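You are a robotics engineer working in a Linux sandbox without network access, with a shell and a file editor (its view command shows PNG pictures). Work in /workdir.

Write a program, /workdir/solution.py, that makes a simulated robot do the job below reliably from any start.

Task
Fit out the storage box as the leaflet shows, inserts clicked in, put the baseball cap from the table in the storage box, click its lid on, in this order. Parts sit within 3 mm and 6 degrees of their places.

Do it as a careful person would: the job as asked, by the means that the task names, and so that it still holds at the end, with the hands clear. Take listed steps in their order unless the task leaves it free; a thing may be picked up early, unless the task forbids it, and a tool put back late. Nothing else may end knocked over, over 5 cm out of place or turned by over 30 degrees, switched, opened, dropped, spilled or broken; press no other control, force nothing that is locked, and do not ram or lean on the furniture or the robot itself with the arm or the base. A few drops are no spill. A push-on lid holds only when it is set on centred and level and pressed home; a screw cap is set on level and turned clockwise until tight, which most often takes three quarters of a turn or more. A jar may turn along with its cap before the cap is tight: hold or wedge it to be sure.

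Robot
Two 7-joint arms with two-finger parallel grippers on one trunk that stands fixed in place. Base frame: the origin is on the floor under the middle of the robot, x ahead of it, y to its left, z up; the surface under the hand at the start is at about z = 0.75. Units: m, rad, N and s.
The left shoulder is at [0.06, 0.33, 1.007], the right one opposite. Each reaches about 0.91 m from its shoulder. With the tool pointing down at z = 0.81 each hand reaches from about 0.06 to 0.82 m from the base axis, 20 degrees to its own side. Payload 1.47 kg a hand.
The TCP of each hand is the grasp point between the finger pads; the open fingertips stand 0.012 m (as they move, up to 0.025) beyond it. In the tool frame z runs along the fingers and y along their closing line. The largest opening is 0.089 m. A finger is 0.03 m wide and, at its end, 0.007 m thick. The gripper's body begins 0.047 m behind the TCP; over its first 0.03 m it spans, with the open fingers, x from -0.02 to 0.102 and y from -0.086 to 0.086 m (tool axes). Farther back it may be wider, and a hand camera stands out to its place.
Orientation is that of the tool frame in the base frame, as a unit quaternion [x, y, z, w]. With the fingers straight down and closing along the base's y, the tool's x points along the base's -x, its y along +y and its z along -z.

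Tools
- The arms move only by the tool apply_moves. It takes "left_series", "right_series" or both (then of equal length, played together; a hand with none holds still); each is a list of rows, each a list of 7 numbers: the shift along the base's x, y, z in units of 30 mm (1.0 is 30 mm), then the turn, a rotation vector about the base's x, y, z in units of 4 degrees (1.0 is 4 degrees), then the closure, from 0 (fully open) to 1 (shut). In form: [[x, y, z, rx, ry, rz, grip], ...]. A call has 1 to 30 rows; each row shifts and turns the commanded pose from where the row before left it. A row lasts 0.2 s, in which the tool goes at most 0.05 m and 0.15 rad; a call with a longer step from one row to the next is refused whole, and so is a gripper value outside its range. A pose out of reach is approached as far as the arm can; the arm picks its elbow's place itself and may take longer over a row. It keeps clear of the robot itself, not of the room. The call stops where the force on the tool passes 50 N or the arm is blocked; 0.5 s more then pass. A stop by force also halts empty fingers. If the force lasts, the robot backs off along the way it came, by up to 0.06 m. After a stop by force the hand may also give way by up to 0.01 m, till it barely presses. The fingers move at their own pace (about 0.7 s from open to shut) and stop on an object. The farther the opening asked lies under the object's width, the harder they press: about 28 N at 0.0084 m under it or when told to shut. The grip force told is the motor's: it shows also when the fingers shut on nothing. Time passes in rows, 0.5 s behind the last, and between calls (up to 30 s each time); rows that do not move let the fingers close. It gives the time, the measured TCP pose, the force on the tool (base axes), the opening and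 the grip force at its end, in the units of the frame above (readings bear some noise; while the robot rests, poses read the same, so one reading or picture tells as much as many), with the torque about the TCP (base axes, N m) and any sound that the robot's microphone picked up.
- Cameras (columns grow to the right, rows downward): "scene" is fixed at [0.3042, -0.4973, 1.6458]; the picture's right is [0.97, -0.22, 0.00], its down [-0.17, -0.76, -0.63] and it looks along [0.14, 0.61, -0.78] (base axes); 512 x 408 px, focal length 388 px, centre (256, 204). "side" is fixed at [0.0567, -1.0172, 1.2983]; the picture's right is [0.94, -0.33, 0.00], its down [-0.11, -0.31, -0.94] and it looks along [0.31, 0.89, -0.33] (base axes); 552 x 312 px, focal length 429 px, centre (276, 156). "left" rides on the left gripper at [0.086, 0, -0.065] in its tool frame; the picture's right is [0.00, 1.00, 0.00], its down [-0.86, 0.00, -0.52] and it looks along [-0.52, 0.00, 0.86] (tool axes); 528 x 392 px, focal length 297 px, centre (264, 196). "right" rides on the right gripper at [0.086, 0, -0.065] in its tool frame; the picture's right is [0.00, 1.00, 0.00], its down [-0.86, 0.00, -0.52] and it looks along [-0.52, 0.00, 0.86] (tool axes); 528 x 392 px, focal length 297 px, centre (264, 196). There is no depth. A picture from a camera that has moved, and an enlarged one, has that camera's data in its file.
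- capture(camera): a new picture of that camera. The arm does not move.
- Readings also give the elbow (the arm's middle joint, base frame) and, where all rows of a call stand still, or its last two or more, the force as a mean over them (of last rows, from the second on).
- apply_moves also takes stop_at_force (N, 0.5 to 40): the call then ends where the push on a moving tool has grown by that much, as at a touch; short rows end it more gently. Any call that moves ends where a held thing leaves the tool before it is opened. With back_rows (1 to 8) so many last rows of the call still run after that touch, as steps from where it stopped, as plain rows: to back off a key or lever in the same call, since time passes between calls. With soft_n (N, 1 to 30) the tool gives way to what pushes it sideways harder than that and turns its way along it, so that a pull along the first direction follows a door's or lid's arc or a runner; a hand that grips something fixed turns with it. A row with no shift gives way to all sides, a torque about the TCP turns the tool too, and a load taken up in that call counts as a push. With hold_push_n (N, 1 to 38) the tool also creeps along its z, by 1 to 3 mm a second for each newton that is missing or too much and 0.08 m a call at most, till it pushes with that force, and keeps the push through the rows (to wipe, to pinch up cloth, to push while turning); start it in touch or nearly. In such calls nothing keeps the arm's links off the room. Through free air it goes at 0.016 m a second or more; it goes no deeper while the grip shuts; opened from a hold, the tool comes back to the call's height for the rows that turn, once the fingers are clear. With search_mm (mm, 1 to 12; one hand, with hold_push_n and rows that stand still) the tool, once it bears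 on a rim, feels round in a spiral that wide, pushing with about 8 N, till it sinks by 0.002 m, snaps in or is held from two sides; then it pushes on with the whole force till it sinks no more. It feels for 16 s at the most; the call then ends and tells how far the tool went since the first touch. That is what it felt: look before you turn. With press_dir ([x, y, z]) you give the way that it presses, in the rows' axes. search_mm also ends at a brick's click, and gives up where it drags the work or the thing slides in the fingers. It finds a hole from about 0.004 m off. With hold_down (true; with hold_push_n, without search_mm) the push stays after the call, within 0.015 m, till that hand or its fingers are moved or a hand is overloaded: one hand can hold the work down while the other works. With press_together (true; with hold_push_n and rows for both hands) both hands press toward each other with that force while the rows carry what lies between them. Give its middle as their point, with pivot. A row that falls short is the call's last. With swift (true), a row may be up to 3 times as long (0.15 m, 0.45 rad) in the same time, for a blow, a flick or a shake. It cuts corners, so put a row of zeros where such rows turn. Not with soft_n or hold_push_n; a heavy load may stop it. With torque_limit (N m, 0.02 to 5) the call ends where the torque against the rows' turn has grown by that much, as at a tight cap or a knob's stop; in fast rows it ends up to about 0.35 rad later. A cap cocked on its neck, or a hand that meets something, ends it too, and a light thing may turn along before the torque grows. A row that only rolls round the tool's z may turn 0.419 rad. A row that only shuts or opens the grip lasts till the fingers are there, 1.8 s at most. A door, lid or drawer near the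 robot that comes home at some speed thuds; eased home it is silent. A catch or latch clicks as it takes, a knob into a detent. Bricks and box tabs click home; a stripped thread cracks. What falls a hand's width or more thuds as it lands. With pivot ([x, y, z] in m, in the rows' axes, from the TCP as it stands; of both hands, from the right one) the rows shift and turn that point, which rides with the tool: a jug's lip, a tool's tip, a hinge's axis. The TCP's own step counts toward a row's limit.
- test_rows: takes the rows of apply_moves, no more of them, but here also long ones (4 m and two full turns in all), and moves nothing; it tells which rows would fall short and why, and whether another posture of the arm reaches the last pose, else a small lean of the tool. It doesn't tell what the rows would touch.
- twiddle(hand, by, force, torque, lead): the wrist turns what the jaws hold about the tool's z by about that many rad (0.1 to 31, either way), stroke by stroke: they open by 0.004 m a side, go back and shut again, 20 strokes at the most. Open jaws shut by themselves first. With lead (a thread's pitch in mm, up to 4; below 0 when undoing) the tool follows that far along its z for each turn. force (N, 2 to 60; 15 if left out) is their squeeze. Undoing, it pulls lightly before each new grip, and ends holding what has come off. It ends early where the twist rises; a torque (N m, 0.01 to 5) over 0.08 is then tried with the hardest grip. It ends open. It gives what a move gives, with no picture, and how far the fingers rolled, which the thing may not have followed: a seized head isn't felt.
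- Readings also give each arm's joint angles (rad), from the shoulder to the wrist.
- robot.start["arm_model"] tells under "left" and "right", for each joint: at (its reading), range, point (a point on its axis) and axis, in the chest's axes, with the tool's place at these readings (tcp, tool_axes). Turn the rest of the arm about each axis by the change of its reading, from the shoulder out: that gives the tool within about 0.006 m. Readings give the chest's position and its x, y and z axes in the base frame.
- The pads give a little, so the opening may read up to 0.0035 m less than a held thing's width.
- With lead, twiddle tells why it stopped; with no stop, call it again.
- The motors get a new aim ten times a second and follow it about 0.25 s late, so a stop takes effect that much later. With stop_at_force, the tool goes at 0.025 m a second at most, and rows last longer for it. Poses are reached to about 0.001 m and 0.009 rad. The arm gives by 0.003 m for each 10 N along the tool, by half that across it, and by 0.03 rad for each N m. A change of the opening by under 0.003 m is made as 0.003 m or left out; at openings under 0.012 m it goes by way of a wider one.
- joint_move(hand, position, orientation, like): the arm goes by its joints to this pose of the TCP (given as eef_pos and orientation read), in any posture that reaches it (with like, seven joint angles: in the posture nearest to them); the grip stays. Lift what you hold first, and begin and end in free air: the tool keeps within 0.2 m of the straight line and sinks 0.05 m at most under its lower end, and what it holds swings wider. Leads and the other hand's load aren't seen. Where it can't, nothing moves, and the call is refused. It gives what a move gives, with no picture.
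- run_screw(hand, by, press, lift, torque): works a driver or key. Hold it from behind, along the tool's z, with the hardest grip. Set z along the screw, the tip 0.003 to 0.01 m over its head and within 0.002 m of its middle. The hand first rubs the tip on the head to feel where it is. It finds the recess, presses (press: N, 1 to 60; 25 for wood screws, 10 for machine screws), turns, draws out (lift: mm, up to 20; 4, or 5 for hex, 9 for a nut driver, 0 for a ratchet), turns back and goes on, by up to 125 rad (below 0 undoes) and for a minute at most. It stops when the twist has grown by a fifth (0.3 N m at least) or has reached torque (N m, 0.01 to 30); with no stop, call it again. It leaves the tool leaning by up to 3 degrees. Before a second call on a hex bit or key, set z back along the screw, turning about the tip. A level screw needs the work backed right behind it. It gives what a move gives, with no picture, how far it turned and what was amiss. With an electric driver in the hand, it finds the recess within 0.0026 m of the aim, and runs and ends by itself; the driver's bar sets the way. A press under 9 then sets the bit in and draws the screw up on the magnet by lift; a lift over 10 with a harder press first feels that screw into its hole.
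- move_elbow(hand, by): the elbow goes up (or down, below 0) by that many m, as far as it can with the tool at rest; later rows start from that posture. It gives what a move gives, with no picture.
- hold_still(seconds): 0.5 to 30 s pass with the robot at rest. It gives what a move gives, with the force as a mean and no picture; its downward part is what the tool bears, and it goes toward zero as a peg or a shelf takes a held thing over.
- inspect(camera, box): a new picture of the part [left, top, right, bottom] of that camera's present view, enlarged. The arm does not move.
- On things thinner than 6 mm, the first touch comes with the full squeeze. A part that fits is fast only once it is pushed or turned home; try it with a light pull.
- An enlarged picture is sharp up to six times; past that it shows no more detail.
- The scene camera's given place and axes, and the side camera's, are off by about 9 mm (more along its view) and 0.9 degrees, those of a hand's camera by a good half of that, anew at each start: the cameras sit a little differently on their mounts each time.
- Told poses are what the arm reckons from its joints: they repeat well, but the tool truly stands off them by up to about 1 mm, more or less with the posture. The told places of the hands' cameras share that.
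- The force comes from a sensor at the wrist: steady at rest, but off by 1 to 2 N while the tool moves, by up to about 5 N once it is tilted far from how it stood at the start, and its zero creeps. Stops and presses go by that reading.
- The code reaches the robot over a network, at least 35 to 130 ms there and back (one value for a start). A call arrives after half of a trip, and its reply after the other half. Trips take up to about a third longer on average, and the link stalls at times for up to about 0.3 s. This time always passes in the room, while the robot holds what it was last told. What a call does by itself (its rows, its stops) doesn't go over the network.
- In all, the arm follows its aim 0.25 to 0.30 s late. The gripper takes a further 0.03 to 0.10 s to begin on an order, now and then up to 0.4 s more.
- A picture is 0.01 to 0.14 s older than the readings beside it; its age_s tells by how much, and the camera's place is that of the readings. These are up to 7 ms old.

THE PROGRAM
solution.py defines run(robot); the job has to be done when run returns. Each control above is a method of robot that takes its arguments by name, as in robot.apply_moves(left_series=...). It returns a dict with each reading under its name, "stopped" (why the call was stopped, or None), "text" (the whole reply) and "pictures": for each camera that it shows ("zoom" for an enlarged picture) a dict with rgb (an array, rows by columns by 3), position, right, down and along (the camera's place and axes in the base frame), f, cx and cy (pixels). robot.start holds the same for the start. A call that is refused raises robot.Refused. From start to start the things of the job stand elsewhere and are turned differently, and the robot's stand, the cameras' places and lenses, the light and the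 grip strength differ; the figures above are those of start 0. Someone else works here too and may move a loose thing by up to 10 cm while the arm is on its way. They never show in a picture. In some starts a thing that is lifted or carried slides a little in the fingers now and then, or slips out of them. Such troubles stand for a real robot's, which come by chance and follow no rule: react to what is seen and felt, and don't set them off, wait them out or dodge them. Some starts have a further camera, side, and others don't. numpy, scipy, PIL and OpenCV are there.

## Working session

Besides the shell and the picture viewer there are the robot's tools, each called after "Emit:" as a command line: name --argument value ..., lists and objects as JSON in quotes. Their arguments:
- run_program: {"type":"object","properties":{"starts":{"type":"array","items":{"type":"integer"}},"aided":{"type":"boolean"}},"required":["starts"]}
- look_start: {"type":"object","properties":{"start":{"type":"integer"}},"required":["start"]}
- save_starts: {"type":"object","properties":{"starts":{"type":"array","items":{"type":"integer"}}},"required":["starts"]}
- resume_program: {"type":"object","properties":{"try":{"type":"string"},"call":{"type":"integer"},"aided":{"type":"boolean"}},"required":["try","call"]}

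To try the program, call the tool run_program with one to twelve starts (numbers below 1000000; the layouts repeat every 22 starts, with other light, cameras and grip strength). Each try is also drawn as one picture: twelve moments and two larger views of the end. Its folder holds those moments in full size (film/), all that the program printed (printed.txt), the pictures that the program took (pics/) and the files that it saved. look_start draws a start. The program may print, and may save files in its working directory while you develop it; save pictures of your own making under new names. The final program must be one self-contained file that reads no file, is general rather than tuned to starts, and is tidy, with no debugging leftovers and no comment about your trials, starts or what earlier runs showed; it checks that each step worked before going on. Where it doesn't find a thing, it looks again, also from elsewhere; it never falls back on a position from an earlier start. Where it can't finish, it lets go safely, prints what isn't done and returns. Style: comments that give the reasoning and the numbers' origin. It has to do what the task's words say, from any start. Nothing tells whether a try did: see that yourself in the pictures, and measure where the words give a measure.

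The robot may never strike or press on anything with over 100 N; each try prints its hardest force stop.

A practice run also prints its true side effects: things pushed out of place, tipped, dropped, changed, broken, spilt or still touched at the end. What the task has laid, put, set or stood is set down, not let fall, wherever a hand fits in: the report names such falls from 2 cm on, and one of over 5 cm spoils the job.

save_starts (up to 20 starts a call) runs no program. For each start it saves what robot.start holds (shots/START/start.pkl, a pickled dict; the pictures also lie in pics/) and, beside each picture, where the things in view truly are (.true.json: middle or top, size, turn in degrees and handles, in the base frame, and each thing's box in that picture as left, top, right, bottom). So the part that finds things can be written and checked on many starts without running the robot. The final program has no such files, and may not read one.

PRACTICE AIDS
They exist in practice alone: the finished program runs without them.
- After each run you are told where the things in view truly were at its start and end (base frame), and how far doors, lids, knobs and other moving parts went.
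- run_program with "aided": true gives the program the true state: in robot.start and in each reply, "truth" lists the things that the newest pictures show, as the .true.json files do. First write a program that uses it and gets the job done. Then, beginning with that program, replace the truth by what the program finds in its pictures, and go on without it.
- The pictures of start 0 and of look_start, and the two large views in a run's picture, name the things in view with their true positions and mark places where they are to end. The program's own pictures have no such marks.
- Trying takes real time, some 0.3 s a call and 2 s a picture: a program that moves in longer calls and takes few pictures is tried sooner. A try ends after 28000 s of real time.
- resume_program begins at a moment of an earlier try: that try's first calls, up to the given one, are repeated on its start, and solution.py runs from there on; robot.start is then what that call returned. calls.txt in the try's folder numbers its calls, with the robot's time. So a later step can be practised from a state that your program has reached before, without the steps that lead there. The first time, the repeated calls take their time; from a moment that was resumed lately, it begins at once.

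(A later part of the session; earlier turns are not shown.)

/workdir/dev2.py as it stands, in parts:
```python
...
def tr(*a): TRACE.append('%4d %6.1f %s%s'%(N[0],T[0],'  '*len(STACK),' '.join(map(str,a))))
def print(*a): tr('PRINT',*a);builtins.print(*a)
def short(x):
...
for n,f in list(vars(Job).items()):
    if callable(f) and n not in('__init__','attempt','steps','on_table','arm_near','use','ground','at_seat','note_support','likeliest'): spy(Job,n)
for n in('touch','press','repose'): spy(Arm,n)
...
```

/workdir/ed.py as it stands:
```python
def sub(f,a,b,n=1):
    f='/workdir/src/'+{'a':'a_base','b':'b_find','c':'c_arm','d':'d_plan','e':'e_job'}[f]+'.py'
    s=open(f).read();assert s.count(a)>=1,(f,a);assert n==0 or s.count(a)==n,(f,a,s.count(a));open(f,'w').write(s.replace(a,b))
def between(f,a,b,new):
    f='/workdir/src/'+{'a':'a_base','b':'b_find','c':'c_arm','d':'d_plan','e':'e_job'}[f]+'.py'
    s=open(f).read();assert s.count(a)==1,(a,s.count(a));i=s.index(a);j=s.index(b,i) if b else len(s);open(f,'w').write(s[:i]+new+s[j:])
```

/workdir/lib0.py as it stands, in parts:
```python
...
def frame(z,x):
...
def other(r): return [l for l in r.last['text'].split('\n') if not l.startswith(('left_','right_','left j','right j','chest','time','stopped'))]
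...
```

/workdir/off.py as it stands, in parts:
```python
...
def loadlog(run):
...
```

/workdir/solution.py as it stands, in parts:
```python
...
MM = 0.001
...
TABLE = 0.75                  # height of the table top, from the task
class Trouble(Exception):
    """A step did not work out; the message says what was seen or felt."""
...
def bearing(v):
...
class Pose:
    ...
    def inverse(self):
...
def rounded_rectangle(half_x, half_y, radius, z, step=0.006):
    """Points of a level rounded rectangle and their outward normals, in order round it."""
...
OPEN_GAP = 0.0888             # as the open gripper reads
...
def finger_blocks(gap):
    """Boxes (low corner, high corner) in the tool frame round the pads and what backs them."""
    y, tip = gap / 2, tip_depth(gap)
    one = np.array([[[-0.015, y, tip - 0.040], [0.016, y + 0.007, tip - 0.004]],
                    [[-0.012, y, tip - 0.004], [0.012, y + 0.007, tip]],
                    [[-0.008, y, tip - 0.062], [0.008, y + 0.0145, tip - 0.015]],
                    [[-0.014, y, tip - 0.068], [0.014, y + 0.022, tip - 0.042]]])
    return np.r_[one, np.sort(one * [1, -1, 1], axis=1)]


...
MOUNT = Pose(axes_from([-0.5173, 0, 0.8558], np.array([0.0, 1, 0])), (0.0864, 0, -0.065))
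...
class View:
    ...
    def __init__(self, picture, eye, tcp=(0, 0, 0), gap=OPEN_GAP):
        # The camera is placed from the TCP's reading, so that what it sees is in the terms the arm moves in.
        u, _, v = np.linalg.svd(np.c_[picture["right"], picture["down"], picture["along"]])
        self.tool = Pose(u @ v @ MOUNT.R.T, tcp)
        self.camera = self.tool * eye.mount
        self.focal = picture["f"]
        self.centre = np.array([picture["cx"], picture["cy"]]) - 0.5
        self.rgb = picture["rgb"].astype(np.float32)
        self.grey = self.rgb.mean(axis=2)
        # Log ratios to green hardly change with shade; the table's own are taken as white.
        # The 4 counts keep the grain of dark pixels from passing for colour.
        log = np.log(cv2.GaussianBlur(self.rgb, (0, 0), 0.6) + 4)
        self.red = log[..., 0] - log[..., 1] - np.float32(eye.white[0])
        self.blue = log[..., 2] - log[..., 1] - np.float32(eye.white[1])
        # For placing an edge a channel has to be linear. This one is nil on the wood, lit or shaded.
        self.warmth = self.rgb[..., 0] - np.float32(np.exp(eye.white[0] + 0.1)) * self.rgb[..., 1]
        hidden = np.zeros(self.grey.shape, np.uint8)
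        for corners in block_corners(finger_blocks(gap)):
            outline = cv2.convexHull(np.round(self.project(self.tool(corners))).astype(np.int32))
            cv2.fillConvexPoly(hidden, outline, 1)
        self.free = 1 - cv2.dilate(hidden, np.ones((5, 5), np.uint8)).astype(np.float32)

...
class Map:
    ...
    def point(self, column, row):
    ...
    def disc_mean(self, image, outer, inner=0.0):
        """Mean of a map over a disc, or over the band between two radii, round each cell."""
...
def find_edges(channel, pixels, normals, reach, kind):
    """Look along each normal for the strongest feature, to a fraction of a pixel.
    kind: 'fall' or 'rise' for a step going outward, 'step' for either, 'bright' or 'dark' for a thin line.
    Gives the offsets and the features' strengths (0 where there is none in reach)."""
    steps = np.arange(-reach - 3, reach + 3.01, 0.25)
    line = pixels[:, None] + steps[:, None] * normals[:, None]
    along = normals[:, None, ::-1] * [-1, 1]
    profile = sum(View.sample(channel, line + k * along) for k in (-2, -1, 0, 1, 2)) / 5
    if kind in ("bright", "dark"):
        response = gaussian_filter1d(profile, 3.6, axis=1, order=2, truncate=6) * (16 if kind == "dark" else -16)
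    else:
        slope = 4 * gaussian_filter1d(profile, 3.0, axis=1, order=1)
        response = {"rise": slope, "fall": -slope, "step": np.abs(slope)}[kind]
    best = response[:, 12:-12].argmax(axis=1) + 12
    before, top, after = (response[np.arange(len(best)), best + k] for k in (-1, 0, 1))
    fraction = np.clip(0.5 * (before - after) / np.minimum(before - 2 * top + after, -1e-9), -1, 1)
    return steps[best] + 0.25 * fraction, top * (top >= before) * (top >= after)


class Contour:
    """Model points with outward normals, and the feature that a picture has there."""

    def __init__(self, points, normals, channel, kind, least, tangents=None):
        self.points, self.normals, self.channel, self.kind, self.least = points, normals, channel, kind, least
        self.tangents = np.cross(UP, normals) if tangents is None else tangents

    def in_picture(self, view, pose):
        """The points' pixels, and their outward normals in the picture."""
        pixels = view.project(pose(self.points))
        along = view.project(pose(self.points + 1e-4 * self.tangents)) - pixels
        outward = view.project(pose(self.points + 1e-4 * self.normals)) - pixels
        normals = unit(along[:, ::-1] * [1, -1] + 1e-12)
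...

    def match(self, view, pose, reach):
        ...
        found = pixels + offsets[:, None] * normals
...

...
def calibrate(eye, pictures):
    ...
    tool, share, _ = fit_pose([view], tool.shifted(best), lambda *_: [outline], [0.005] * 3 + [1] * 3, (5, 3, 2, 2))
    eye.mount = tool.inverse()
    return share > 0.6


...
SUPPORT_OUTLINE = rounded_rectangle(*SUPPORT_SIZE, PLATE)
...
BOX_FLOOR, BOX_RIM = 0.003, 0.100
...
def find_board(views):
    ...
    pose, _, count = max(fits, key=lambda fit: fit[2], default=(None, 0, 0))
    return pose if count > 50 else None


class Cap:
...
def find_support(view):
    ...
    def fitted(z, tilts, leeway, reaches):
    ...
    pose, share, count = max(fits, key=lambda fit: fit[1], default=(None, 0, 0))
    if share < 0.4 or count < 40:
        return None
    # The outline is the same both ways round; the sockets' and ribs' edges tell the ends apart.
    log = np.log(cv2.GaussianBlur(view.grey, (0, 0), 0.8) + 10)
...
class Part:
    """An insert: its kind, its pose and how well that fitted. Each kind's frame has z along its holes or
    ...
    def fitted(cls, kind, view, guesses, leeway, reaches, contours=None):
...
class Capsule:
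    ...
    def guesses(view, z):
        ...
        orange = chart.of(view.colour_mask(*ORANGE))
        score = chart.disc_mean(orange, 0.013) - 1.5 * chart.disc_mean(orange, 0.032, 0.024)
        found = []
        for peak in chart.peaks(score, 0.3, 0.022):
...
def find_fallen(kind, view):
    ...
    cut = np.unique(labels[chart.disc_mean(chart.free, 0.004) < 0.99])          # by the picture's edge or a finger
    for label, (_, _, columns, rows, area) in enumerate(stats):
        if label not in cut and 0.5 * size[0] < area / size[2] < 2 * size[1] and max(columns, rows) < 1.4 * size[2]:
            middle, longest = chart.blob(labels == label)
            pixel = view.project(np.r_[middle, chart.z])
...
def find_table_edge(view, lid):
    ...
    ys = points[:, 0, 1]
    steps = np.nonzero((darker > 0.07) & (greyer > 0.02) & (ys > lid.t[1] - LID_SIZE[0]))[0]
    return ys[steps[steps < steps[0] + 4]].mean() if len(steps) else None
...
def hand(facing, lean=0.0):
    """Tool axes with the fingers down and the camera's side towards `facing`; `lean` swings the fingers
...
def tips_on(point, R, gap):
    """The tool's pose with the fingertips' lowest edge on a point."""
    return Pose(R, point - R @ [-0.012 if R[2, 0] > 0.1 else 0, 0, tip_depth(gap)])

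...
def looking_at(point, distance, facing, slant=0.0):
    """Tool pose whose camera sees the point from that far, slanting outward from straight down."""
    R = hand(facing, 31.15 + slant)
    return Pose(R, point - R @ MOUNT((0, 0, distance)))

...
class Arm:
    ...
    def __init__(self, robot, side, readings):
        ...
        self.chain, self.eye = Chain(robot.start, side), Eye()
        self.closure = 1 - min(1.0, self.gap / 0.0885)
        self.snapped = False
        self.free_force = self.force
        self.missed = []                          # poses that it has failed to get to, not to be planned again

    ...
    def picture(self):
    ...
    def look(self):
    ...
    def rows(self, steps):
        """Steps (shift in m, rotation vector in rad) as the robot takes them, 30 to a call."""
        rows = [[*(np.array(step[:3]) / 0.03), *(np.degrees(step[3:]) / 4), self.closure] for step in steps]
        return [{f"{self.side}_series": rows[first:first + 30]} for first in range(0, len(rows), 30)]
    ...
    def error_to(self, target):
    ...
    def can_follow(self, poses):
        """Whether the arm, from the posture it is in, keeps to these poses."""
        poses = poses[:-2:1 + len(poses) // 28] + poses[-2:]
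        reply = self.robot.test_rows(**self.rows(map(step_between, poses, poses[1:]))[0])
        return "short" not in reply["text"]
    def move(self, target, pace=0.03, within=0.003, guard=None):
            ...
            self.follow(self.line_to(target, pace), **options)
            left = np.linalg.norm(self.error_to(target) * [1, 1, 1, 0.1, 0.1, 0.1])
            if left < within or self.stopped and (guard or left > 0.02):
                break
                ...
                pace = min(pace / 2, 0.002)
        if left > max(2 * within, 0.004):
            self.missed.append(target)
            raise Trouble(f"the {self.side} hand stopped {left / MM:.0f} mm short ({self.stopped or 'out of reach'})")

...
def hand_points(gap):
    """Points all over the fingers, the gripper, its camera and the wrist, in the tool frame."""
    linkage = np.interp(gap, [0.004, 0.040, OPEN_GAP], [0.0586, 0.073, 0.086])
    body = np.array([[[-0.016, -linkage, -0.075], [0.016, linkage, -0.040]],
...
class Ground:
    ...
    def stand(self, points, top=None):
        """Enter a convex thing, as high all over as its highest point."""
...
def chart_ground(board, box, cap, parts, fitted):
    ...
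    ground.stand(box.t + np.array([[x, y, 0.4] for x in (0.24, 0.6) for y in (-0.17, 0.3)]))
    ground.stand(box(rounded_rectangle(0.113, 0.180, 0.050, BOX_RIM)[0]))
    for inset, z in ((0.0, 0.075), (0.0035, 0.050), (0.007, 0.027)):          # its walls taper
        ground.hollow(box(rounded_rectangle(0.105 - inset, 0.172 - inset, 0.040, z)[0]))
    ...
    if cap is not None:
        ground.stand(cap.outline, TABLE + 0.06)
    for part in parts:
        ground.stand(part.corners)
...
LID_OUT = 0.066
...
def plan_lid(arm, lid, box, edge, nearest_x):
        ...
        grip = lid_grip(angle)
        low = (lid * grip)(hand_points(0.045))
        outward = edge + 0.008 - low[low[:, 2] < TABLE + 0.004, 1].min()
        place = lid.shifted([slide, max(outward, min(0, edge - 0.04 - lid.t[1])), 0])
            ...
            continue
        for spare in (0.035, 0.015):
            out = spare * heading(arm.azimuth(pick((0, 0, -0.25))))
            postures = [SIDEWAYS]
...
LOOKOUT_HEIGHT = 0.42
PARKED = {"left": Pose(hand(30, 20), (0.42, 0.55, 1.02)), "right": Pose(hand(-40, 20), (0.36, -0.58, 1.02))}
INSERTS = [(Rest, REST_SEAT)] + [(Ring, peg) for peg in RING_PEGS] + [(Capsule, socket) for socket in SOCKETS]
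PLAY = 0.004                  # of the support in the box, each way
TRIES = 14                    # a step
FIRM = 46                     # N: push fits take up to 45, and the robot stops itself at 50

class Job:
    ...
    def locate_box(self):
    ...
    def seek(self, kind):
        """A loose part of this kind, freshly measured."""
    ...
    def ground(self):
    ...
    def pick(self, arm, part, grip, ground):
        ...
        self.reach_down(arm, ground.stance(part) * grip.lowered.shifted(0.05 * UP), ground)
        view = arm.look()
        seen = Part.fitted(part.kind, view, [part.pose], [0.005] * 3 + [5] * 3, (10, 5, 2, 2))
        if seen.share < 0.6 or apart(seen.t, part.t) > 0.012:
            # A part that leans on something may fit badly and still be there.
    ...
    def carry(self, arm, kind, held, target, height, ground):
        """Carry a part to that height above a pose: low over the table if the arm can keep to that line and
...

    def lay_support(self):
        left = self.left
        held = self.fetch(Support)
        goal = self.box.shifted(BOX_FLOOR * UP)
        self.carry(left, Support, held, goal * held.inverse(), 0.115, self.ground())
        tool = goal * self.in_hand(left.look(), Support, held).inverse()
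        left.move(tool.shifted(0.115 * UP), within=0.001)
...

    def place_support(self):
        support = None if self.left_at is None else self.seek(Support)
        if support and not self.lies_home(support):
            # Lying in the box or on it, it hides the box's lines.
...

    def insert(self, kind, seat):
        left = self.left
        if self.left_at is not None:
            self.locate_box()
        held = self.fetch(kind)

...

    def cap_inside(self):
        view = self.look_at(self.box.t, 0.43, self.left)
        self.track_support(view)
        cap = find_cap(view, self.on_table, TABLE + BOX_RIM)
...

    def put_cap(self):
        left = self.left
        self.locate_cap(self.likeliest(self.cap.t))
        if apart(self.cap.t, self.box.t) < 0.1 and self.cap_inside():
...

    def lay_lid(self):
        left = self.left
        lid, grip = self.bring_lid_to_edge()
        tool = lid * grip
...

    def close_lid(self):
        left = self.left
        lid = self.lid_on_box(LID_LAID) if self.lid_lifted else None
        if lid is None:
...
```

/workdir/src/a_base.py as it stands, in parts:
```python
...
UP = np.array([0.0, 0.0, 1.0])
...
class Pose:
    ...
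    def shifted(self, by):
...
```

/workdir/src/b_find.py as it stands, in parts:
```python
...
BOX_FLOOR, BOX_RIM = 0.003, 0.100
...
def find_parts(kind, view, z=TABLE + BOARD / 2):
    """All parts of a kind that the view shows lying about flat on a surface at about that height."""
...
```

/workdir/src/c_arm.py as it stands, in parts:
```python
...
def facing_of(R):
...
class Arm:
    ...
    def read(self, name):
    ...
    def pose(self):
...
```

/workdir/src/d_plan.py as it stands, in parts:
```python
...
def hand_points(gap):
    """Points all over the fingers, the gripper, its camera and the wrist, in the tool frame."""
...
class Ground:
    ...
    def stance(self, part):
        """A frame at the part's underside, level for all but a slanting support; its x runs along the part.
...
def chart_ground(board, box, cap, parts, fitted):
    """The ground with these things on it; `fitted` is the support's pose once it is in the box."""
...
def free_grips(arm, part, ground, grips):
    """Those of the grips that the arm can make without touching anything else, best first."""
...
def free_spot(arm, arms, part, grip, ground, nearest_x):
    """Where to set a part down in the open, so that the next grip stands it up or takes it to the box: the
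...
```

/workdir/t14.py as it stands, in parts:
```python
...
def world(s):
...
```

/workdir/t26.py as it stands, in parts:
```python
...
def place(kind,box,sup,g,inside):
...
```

```bash
cd /workdir && export OMP_NUM_THREADS=1 OPENBLAS_NUM_THREADS=1; (timeout 560 python3 t44.py 0 1 2 3 4 5 6 7 8 9 10 > /tmp/o1.txt 2>&1 &) ; timeout 560 python3 t44.py 11 12 13 14 15 16 17 18 19 20 21 > /tmp/o2.txt 2>&1; sleep 5; cat /tmp/o1.txt /tmp/o2.txt | cut -c1-230
```

```text
0 Sup:L Res:L Rin:L Rin:L Cap:r>L Cap:r>L | Rin:l~(lying)>l>L Rin:l~(inv)>l(lying)>l>L Res:l~(lying)>l>L Res:l~(inv)>l>L Cap:l(lying)>r>L Rin:l(lying)>l>L Sup:L Sup:L Sup:FAIL 15s
1 Sup:L Res:r>L Rin:L Rin:L Cap:r>L Cap:r~(lying)>l>L | Rin:l~(lying)>l>L Rin:l~(inv)>l(lying)>l>L Res:FAIL Res:FAIL Cap:l(lying)>r>L Rin:l~(inv)>l(lying)>l>L Sup:L Sup:L Sup:FAIL 28s
2 Sup:L Res:L Rin:L Rin:L Cap:l~(lying)>l>L Cap:r>L | Rin:l~(lying)>l>L Rin:l~(inv)>l(lying)>l>L Res:FAIL Res:FAIL Cap:l(lying)>r>L Rin:l~(inv)>l(lying)>l>L Sup:L Sup:L Sup:FAIL 26s
3 Sup:L Res:r~>L Rin:L Rin:L Cap:r>L Cap:r~(lying)>l>L | Rin:l~(lying)>l>L Rin:l~(inv)>l(lying)>l>L Res:FAIL Res:FAIL Cap:l(lying)>r>L Rin:l~(inv)>l(lying)>l>L Sup:L Sup:L Sup:FAIL 26s
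4 Sup:r>L Res:r~>L Rin:L Rin:L Cap:r>L Cap:r>L | Rin:l>L Rin:l(lying)>l>L Res:FAIL Res:FAIL Cap:l(lying)>r>L Rin:l~(inv)>l(lying)>l>L Sup:L Sup:L Sup:FAIL 13s
5 Sup:L Res:r>L Rin:L Rin:L Cap:r>L Cap:r>L | Rin:l~(lying)>r>L Rin:l~(inv)>l(lying)>l>L Res:FAIL Res:FAIL Cap:l(lying)>r>L Rin:l~(inv)>l(lying)>l>L Sup:L Sup:L Sup:FAIL 16s
6 Sup:L Res:r~>L Rin:L Rin:L Cap:r>L Cap:r>L | Rin:l~(lying)>l>L Rin:l~(inv)>l(lying)>l>L Res:l~(lying)>l>L Res:l~(inv)>l>L Cap:l(lying)>r>L Rin:r(lying)>l>L Sup:L Sup:L Sup:FAIL 15s
7 Sup:L Res:r>L Rin:L Rin:L Cap:r>L Cap:r>L | Rin:l~(lying)>l>L Rin:l(lying)>l>L Res:l~(lying)>l>L Res:l~(inv)>l>L Cap:l(lying)>r>L Rin:l~(inv)>l(lying)>l>L Sup:L Sup:L Sup:FAIL 15s
8 Sup:L Res:r>L Rin:L Rin:L Cap:r>L Cap:r>L | Rin:l~(lying)>l>L Rin:l~(inv)>l(lying)>l>L Res:l~(lying)>l>L Res:l~(inv)>l>L Cap:l(lying)>r>L Rin:l~(inv)>l(lying)>l>L Sup:L Sup:L Sup:l~>L 17s
9 Sup:L Res:L Rin:L Rin:r~>L Cap:r>L Cap:r>L | Rin:l>L Rin:l(lying)>l>L Res:r~(lying)>l>L Res:FAIL Cap:l(lying)>r>L Rin:l~(inv)>l(lying)>l>L Sup:L Sup:L Sup:FAIL 23s
10 Sup:L Res:L Rin:L Rin:r~>L Cap:r>L Cap:r>L | Rin:l>L Rin:l(lying)>l>L Res:l~(lying)>l>L Res:l~(inv)>l>L Cap:l(lying)>r>L Rin:l~(inv)>l(lying)>l>L Sup:L Sup:L Sup:FAIL 20s
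11 Sup:L Res:L Rin:L Rin:L Cap:r>L Cap:r>L | Rin:l~(lying)>l>L Rin:l(lying)>l>L Res:l~(lying)>l>L Res:l~(inv)>l>L Cap:l(lying)>r>L Rin:l~(inv)>l(lying)>l>L Sup:L Sup:L Sup:FAIL 16s
12 Sup:L Res:r~>L Rin:L Rin:L Cap:r>L Cap:r>L | Rin:l~(lying)>l>L Rin:l~(inv)>l(lying)>l>L Res:l~(lying)>r>L Res:l~(inv)>l>L Cap:l(lying)>r>L Rin:r(lying)>l>L Sup:L Sup:L Sup:FAIL 17s
13 Sup:L Res:L Rin:L Rin:L Cap:r>L Cap:r>L | Rin:l~(lying)>l>L Rin:l~(inv)>l(lying)>r>L Res:l~(lying)>l>L Res:l~(inv)>l>L Cap:l(lying)>r>L Rin:l~(inv)>l(lying)>r>L Sup:L Sup:L Sup:FAIL 17s
14 Sup:L Res:r~>L Rin:L Rin:L Cap:L Cap:r>L | Rin:l>L Rin:l(lying)>r>L Res:l~(lying)>l>L Res:l~(inv)>l>L Cap:l(lying)>r>L Rin:l(lying)>r>L Sup:L Sup:L Sup:FAIL 8s
15 Sup:L Res:L Rin:L Rin:L Cap:r~(lying)>l>L Cap:r>L | Rin:l~(lying)>l>L Rin:l~(inv)>l(lying)>l>L Res:l~(lying)>l>L Res:l~(inv)>l>L Cap:l(lying)>r>L Rin:l~(inv)>l(lying)>l>L Sup:L Sup:L Sup:FAIL 22s
16 Sup:L Res:r~>L Rin:L Rin:L Cap:r>L Cap:r>L | Rin:l~(lying)>l>L Rin:l(lying)>l>L Res:l~(lying)>l>L Res:l~(inv)>l>L Cap:l(lying)>r>L Rin:l~(inv)>l(lying)>l>L Sup:L Sup:L Sup:FAIL 15s
17 Sup:L Res:L Rin:L Rin:L Cap:r~(lying)>l>L Cap:r>L | Rin:l~(lying)>l>L Rin:l~(inv)>l(lying)>l>L Res:l~(lying)>l>L Res:l~(inv)>l>L Cap:l(lying)>r>L Rin:l~(inv)>l(lying)>l>L Sup:L Sup:L Sup:FAIL 21s
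18 Sup:r>L Res:L Rin:l~>L Rin:r~>L Cap:l>L Cap:r>L | Rin:l~(lying)>l>L Rin:l~(inv)>l(lying)>l>L Res:l~(lying)>l>L Res:l~(inv)>l>L Cap:l(lying)>r>L Rin:l~(inv)>l(lying)>l>L Sup:L Sup:L Sup:l~>L 34s
19 Sup:L Res:r>L Rin:L Rin:L Cap:r~(lying)>l>L Cap:r>L | Rin:l~(lying)>l>L Rin:l~(inv)>l(lying)>l>L Res:l~(lying)>l>L Res:l~(inv)>l>L Cap:l(lying)>r>L Rin:l~(inv)>l(lying)>l>L Sup:L Sup:L Sup:FAIL 22s
20 Sup:L Res:L Rin:L Rin:L Cap:r>L Cap:L | Rin:l~(lying)>l>L Rin:l~(inv)>l(lying)>l>L Res:l~(lying)>l>L Res:l~(inv)>l>L Cap:l(lying)>r>L Rin:l~(inv)>l(lying)>l>L Sup:L Sup:L Sup:l~>L 25s
21 Sup:L Res:r~>L Rin:r~>L Rin:L Cap:L Cap:r>L | Rin:l~(lying)>l>L Rin:l~(inv)>l(lying)>l>L Res:l~(lying)>l>L Res:l>L Cap:l(lying)>r>L Rin:l~(inv)>l(lying)>l>L Sup:L Sup:L Sup:FAIL 29s
```

```bash
cd /workdir && cat > t61.py <<'E'
import sys;sys.argv=sys.argv[:1]
exec(open('t14.py').read().split("if __name__")[0])
from off import loadlog
for run,s,i in(('042_start54',10,19),('042_start53',9,19)):
    board,box,cap,sup,parts,l=world(s);D=loadlog(run);p=find_parts(Ring,D[i]['v'])[0]
    g=chart_ground(board,box,cap,[q for q in parts if q.kind is Capsule],box.shifted(BOX_FLOOR*UP))
    print(run,p.t,p.pose.R[:,2].round(2))
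    for arm in(R,L):
        for gr in islice(free_grips(arm,p,g,rough_grips),3):
            t=g.stance(p)*gr.tool;print(' ',arm.side,'facing %.0f lean %.0f'%(facing_of(t.R),180-t.tilt),'cost %.2f'%gr.cost,'low %.4f'%t(hand_points(gr.width))[:,2].min(),bool(free_spot(arm,[L,R],p,gr,g,board.t[0]-.06)))
E
python3 t61.py
```

```text
042_start54 [ 0.49 -0.39  0.76] [-0.01 -0.39  0.92]
  right facing 90 lean 10 cost 0.94 low 0.7584 True
  right facing 270 lean 10 cost 1.44 low 0.7584 True
  right facing 270 lean 10 cost 1.44 low 0.7584 True
  left facing 270 lean 55 cost 1.82 low 0.7584 True
  left facing 270 lean 55 cost 2.87 low 0.7584 True
  left facing 270 lean 55 cost 2.97 low 0.7621 True
042_start53 [ 0.41 -0.33  0.76] [-0.02 -0.29  0.96]
  right facing 90 lean 10 cost 1.19 low 0.7565 True
  right facing 90 lean 25 cost 1.31 low 0.7565 True
  right facing 90 lean 10 cost 1.56 low 0.7565 True
  left facing 270 lean 25 cost 2.46 low 0.7602 True
  left facing 270 lean 40 cost 2.84 low 0.7602 True
  left facing 270 lean 25 cost 2.36 low 0.7565 True
```

```bash
cd /workdir && python3 - <<'E'
from ed import *
sub('a','''    """Boxes (low corner, high corner) in the tool frame round the pads and what backs them."""
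''','''    """Boxes (low corner, high corner) in the tool frame round the pads and what backs them. The pads' 30 by
    7 mm are the robot's description's; the rest is measured in the hand camera's picture."""
''')
sub('a','''        # For placing an edge a channel has to be linear. This one is nil on the wood, lit or shaded.
''','''        # For placing an edge a channel has to be linear. This one is nil on the wood, whose red ratio lies
        # 0.1 over the table's, lit or shaded.
''')
sub('a','''    """Model points with outward normals, and the feature that a picture has there."""
''','''    """Model points with outward normals, and the feature that a picture has there. The least strength that
    counts is given for each channel so as to lie a little over the cameras' grain."""
''')
sub('a','''    steps = np.arange(-reach - 3, reach + 3.01, 0.25)
''','''    # Profiles in quarter pixels, with 3 pixels to spare at both ends, smoothed by about the lens's blur.
    steps = np.arange(-reach - 3, reach + 3.01, 0.25)
''')
sub('a','''    eye.mount = tool.inverse()
    return share > 0.6
''','''    eye.mount = tool.inverse()
    return share > 0.6                            # a wrong fit can't match both fingers, so it stays under a half
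''')
sub('b','''    return pose if count > 50 else None
''','''    return pose if count > 50 else None           # 0.3 m of its edge
''')
sub('b','''    if share < 0.4 or count < 40:
        return None
''','''    if share < 0.4 or count < 40:                 # the cap may cover half of the outline's 150 points
        return None
''')
sub('b','''    steps = np.nonzero((darker > 0.07)''','''    # The floor is darker by 7 % at least; a shadow on the table is darker too, but as blue as before.
    steps = np.nonzero((darker > 0.07)''')
sub('b','''        score = chart.disc_mean(orange, 0.013) - 1.5 * chart.disc_mean(orange, 0.032, 0.024)
''','''        # Orange over about its own width, and none beyond its length.
        score = chart.disc_mean(orange, 0.013) - 1.5 * chart.disc_mean(orange, 0.032, 0.024)
''')
sub('b','''    for label, (_, _, columns, rows, area) in enumerate(stats):
''','''    for label, (_, _, columns, rows, area) in enumerate(stats):
        # From any side it shows about its length times one of its other two sizes.
''')
sub('c','''        self.closure = 1 - min(1.0, self.gap / 0.0885)
        self.snapped = False
        self.free_force = self.force
''','''        self.closure = 1 - min(1.0, self.gap / OPEN_GAP)
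        self.snapped = False                      # whether a click has been heard since this was last reset
        self.free_force = self.force              # what the sensor reads with the hand in free air
''')
sub('c','''            left = np.linalg.norm(self.error_to(target) * [1, 1, 1, 0.1, 0.1, 0.1])
''','''            # A turn that is left over counts by what it makes 0.1 m from the TCP.
            left = np.linalg.norm(self.error_to(target) * [1, 1, 1, 0.1, 0.1, 0.1])
''')
sub('c','''        if left > max(2 * within, 0.004):
            self.missed.append(target)
            raise Trouble(f"the {self.side} hand stopped {left / MM:.0f} mm short''','''        if error > max(2 * within, 0.004):
            self.missed.append(target)
            raise Trouble(f"the {self.side} hand stopped {error / MM:.0f} mm short''')
sub('c','''            left = np.linalg.norm(self.error_to''','''            error = np.linalg.norm(self.error_to''')
sub('c','''            if left < within or self.stopped and (guard or left > 0.02):''','''            if error < within or self.stopped and (guard or error > 0.02):''')
sub('c','''        rows = [[*(np.array(step[:3]) / 0.03)''','''        # The robot's units are 30 mm and 4 degrees.
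        rows = [[*(np.array(step[:3]) / 0.03)''')
sub('c','''        poses = poses[:-2:1 + len(poses) // 28] + poses[-2:]
''','''        poses = poses[:-2:1 + len(poses) // 28] + poses[-2:]          # thinned to the 30 rows of a call
''')
sub('c','''    R = hand(facing, 31.15 + slant)
''','''    R = hand(facing, MOUNT.tilt + slant)
''')
sub('c','''    """The tool's pose with the fingertips' lowest edge on a point."""
''','''    """The tool's pose with the fingertips' lowest edge on a point. The tips are 24 mm wide."""
''')
sub('d','''    """Points all over the fingers, the gripper, its camera and the wrist, in the tool frame."""
''','''    """Points all over the fingers, the gripper, its camera and the wrist, in the tool frame. The sizes are
    from the robot's description, and from pictures of one hand taken by the other."""
''')
sub('d','''    ground.stand(box(rounded_rectangle(0.113, 0.180, 0.050, BOX_RIM)[0]))
''','''    # The box is 224 by 358 mm over its rim, and 188 by 322 mm on its floor.
    ground.stand(box(rounded_rectangle(0.113, 0.180, 0.050, BOX_RIM)[0]))
''')
sub('d','''        ground.stand(cap.outline, TABLE + 0.06)
''','''        ground.stand(cap.outline, TABLE + 0.06)       # its folds stand up to 55 mm
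''')
sub('d','''        for spare in (0.035, 0.015):
            out =''','''        # The arm has to get through these poses, with that much reach to spare at the table's edge.
        for spare in (0.035, 0.015):
            out =''')
sub('d','''        low = (lid * grip)(hand_points(0.045))
''','''        # All of the hand that is lower than the table's top has to stay 8 mm off its edge.
        low = (lid * grip)(hand_points(0.045))
''')
sub('e','''PARKED = {''','''# Out to its own side, an idle hand is clear of the other arm and of all that is worked on.
PARKED = {''')
sub('e','''TRIES = 14                    # a step
''','''TRIES = 14                    # a step; a capsule that has to be turned over and slips on the way takes several
''')
sub('e','''        view = arm.look()
        seen = Part.fitted(part.kind, view, [part.pose], [0.005] * 3 + [5] * 3, (10, 5, 2, 2))
''','''        # Someone may have moved it meanwhile. Seen from here, the arm's own small errors cancel out, too.
        view = arm.look()
        seen = Part.fitted(part.kind, view, [part.pose], [0.005] * 3 + [5] * 3, (10, 5, 2, 2))
''')
sub('e','''        self.carry(left, Support, held, goal * held.inverse(), 0.115, self.ground())
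''','''        # 15 mm above the rim, a look tells how it sits in the hand.
        self.carry(left, Support, held, goal * held.inverse(), 0.115, self.ground())
''')
sub('e','''        support = None if self.left_at is None else self.seek(Support)
''','''        # After a slip it may lie anywhere, or even where it belongs.
        support = None if self.left_at is None else self.seek(Support)
''')
sub('e','''        if self.left_at is not None:
            self.locate_box()
''','''        if self.left_at is not None:              # what went wrong may have shifted the box
            self.locate_box()
''')
sub('e','''    def insert(self, kind, seat):
''','''    def insert(self, kind, seat):
        """Set a part into its seat, let go, and press it home with the fingertips. Rings and capsules click in
        only one way up, which can't be seen; one that stays silent is noted as upside down."""
''')
sub('e','''    def lay_support(self):
''','''    def lay_support(self):
        """Lower the support into the box by a rib. Gives it as it is then seen to lie."""
''')
sub('e','''    def cap_inside(self):
''','''    def cap_inside(self):
        """Whether all of the cap is seen within the rim."""
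''')
sub('e','''    def put_cap(self):
''','''    def put_cap(self):
        """Lift the cap by a fold and lower it into the box till it lies."""
''')
sub('e','''    def lay_lid(self):
''','''    def lay_lid(self):
        """Pinch the lid at the table's edge and lay it on the box, LID_OUT short of its place."""
''')
sub('e','''    def close_lid(self):
''','''    def close_lid(self):
        """Lay the lid on, shove it till it is within the 7 mm from which its skirt finds the rim, and press it home."""
''')
sub('e','''    def place_support(self):
''','''    def place_support(self):
        """Get the support to lie flat in the box. It has no catch; it is centred once the inserts give a hold on it."""
''')
E
cat >> dev2.py <<'E'
def _spyf(n):
    f=globals()[n]
    def g(*a,**k):
        r=f(*a,**k);tr('=',n,short(r) if n!='plan_lid' else (short(r[0]),round(90-bearing(r[1].R[:,2]))));return r
    globals()[n]=g
for n in('off_centre','plan_lid','cap_pinch','find_table_edge'): _spyf(n)
E
sed -i "s/'note_support','likeliest'/'note_support','likeliest','seated_parts','note_part'/" dev2.py
python3 build.py; python3 lint.py; awk 'length>120 {print FILENAME":"FNR": "$0}' src/*.py; python3 -c "
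exec(open('solution.py').read());print(MOUNT.tilt, len(SUPPORT_OUTLINE[0]))"; grep -n -i -E "\b(trial|run[s]?|start[s]?|debug|earlier|test)\b" solution.py | grep -E '#|"""' | cut -c1-160; wc -l solution.py
```

```text
unused {'x', 'run'}
unused attrs set()
unknown attrs {'joint_move', 'capture', 'test_rows', 'Refused', 'apply_moves', 'start'}
31.15143690296647 148
236:    """A view redrawn as seen from straight above, true to scale at one height. Rows run along y.
685:        """Take over which end is which from an earlier sight of the same part."""
834:    """The y of the table's left edge, which runs along x; None where the view doesn't show it.
1238:        """A frame at the part's underside, level for all but a slanting support; its x runs along the part.
2269 solution.py
```

```bash
cd /workdir && python3 - <<'E'
from ed import *
sub('c','''        self.closure = 1 - min(1.0, self.gap / OPEN_GAP)
''','''        self.closure = 0.0                        # the grip that every row repeats
''')
sub('a',"# a wrong fit can't match both fingers, so it stays under a half","# more than one finger alone can give")
sub('d',"from the robot's description, and from pictures of one hand taken by the other.","from the robot's description and from pictures.")
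E
python3 build.py; python3 lint.py; timeout 200 python3 t60.py src_v7 042_start57; timeout 100 python3 t44.py 9 | cut -c1-120; rm -rf src_v8; cp -r src src_v8; grep -c "tr(" solution.py; grep -n "open(\|import " solution.py
```

```text
unused {'x', 'run'}
unused attrs set()
unknown attrs {'start', 'apply_moves', 'test_rows', 'Refused', 'joint_move', 'capture'}
042_start57 []
9 Sup:L Res:L Rin:L Rin:r~>L Cap:r>L Cap:r>L | Rin:l>L Rin:l(lying)>l>L Res:r~(lying)>l>L Res:FAIL Cap:l(lying)>r>L Rin:
1
15:from contextlib import suppress
16:from functools import lru_cache, partial
17:from itertools import islice, product, takewhile
19:import cv2
20:import numpy as np
21:from scipy.ndimage import gaussian_filter1d, map_coordinates
22:from scipy.spatial.transform import Rotation
```

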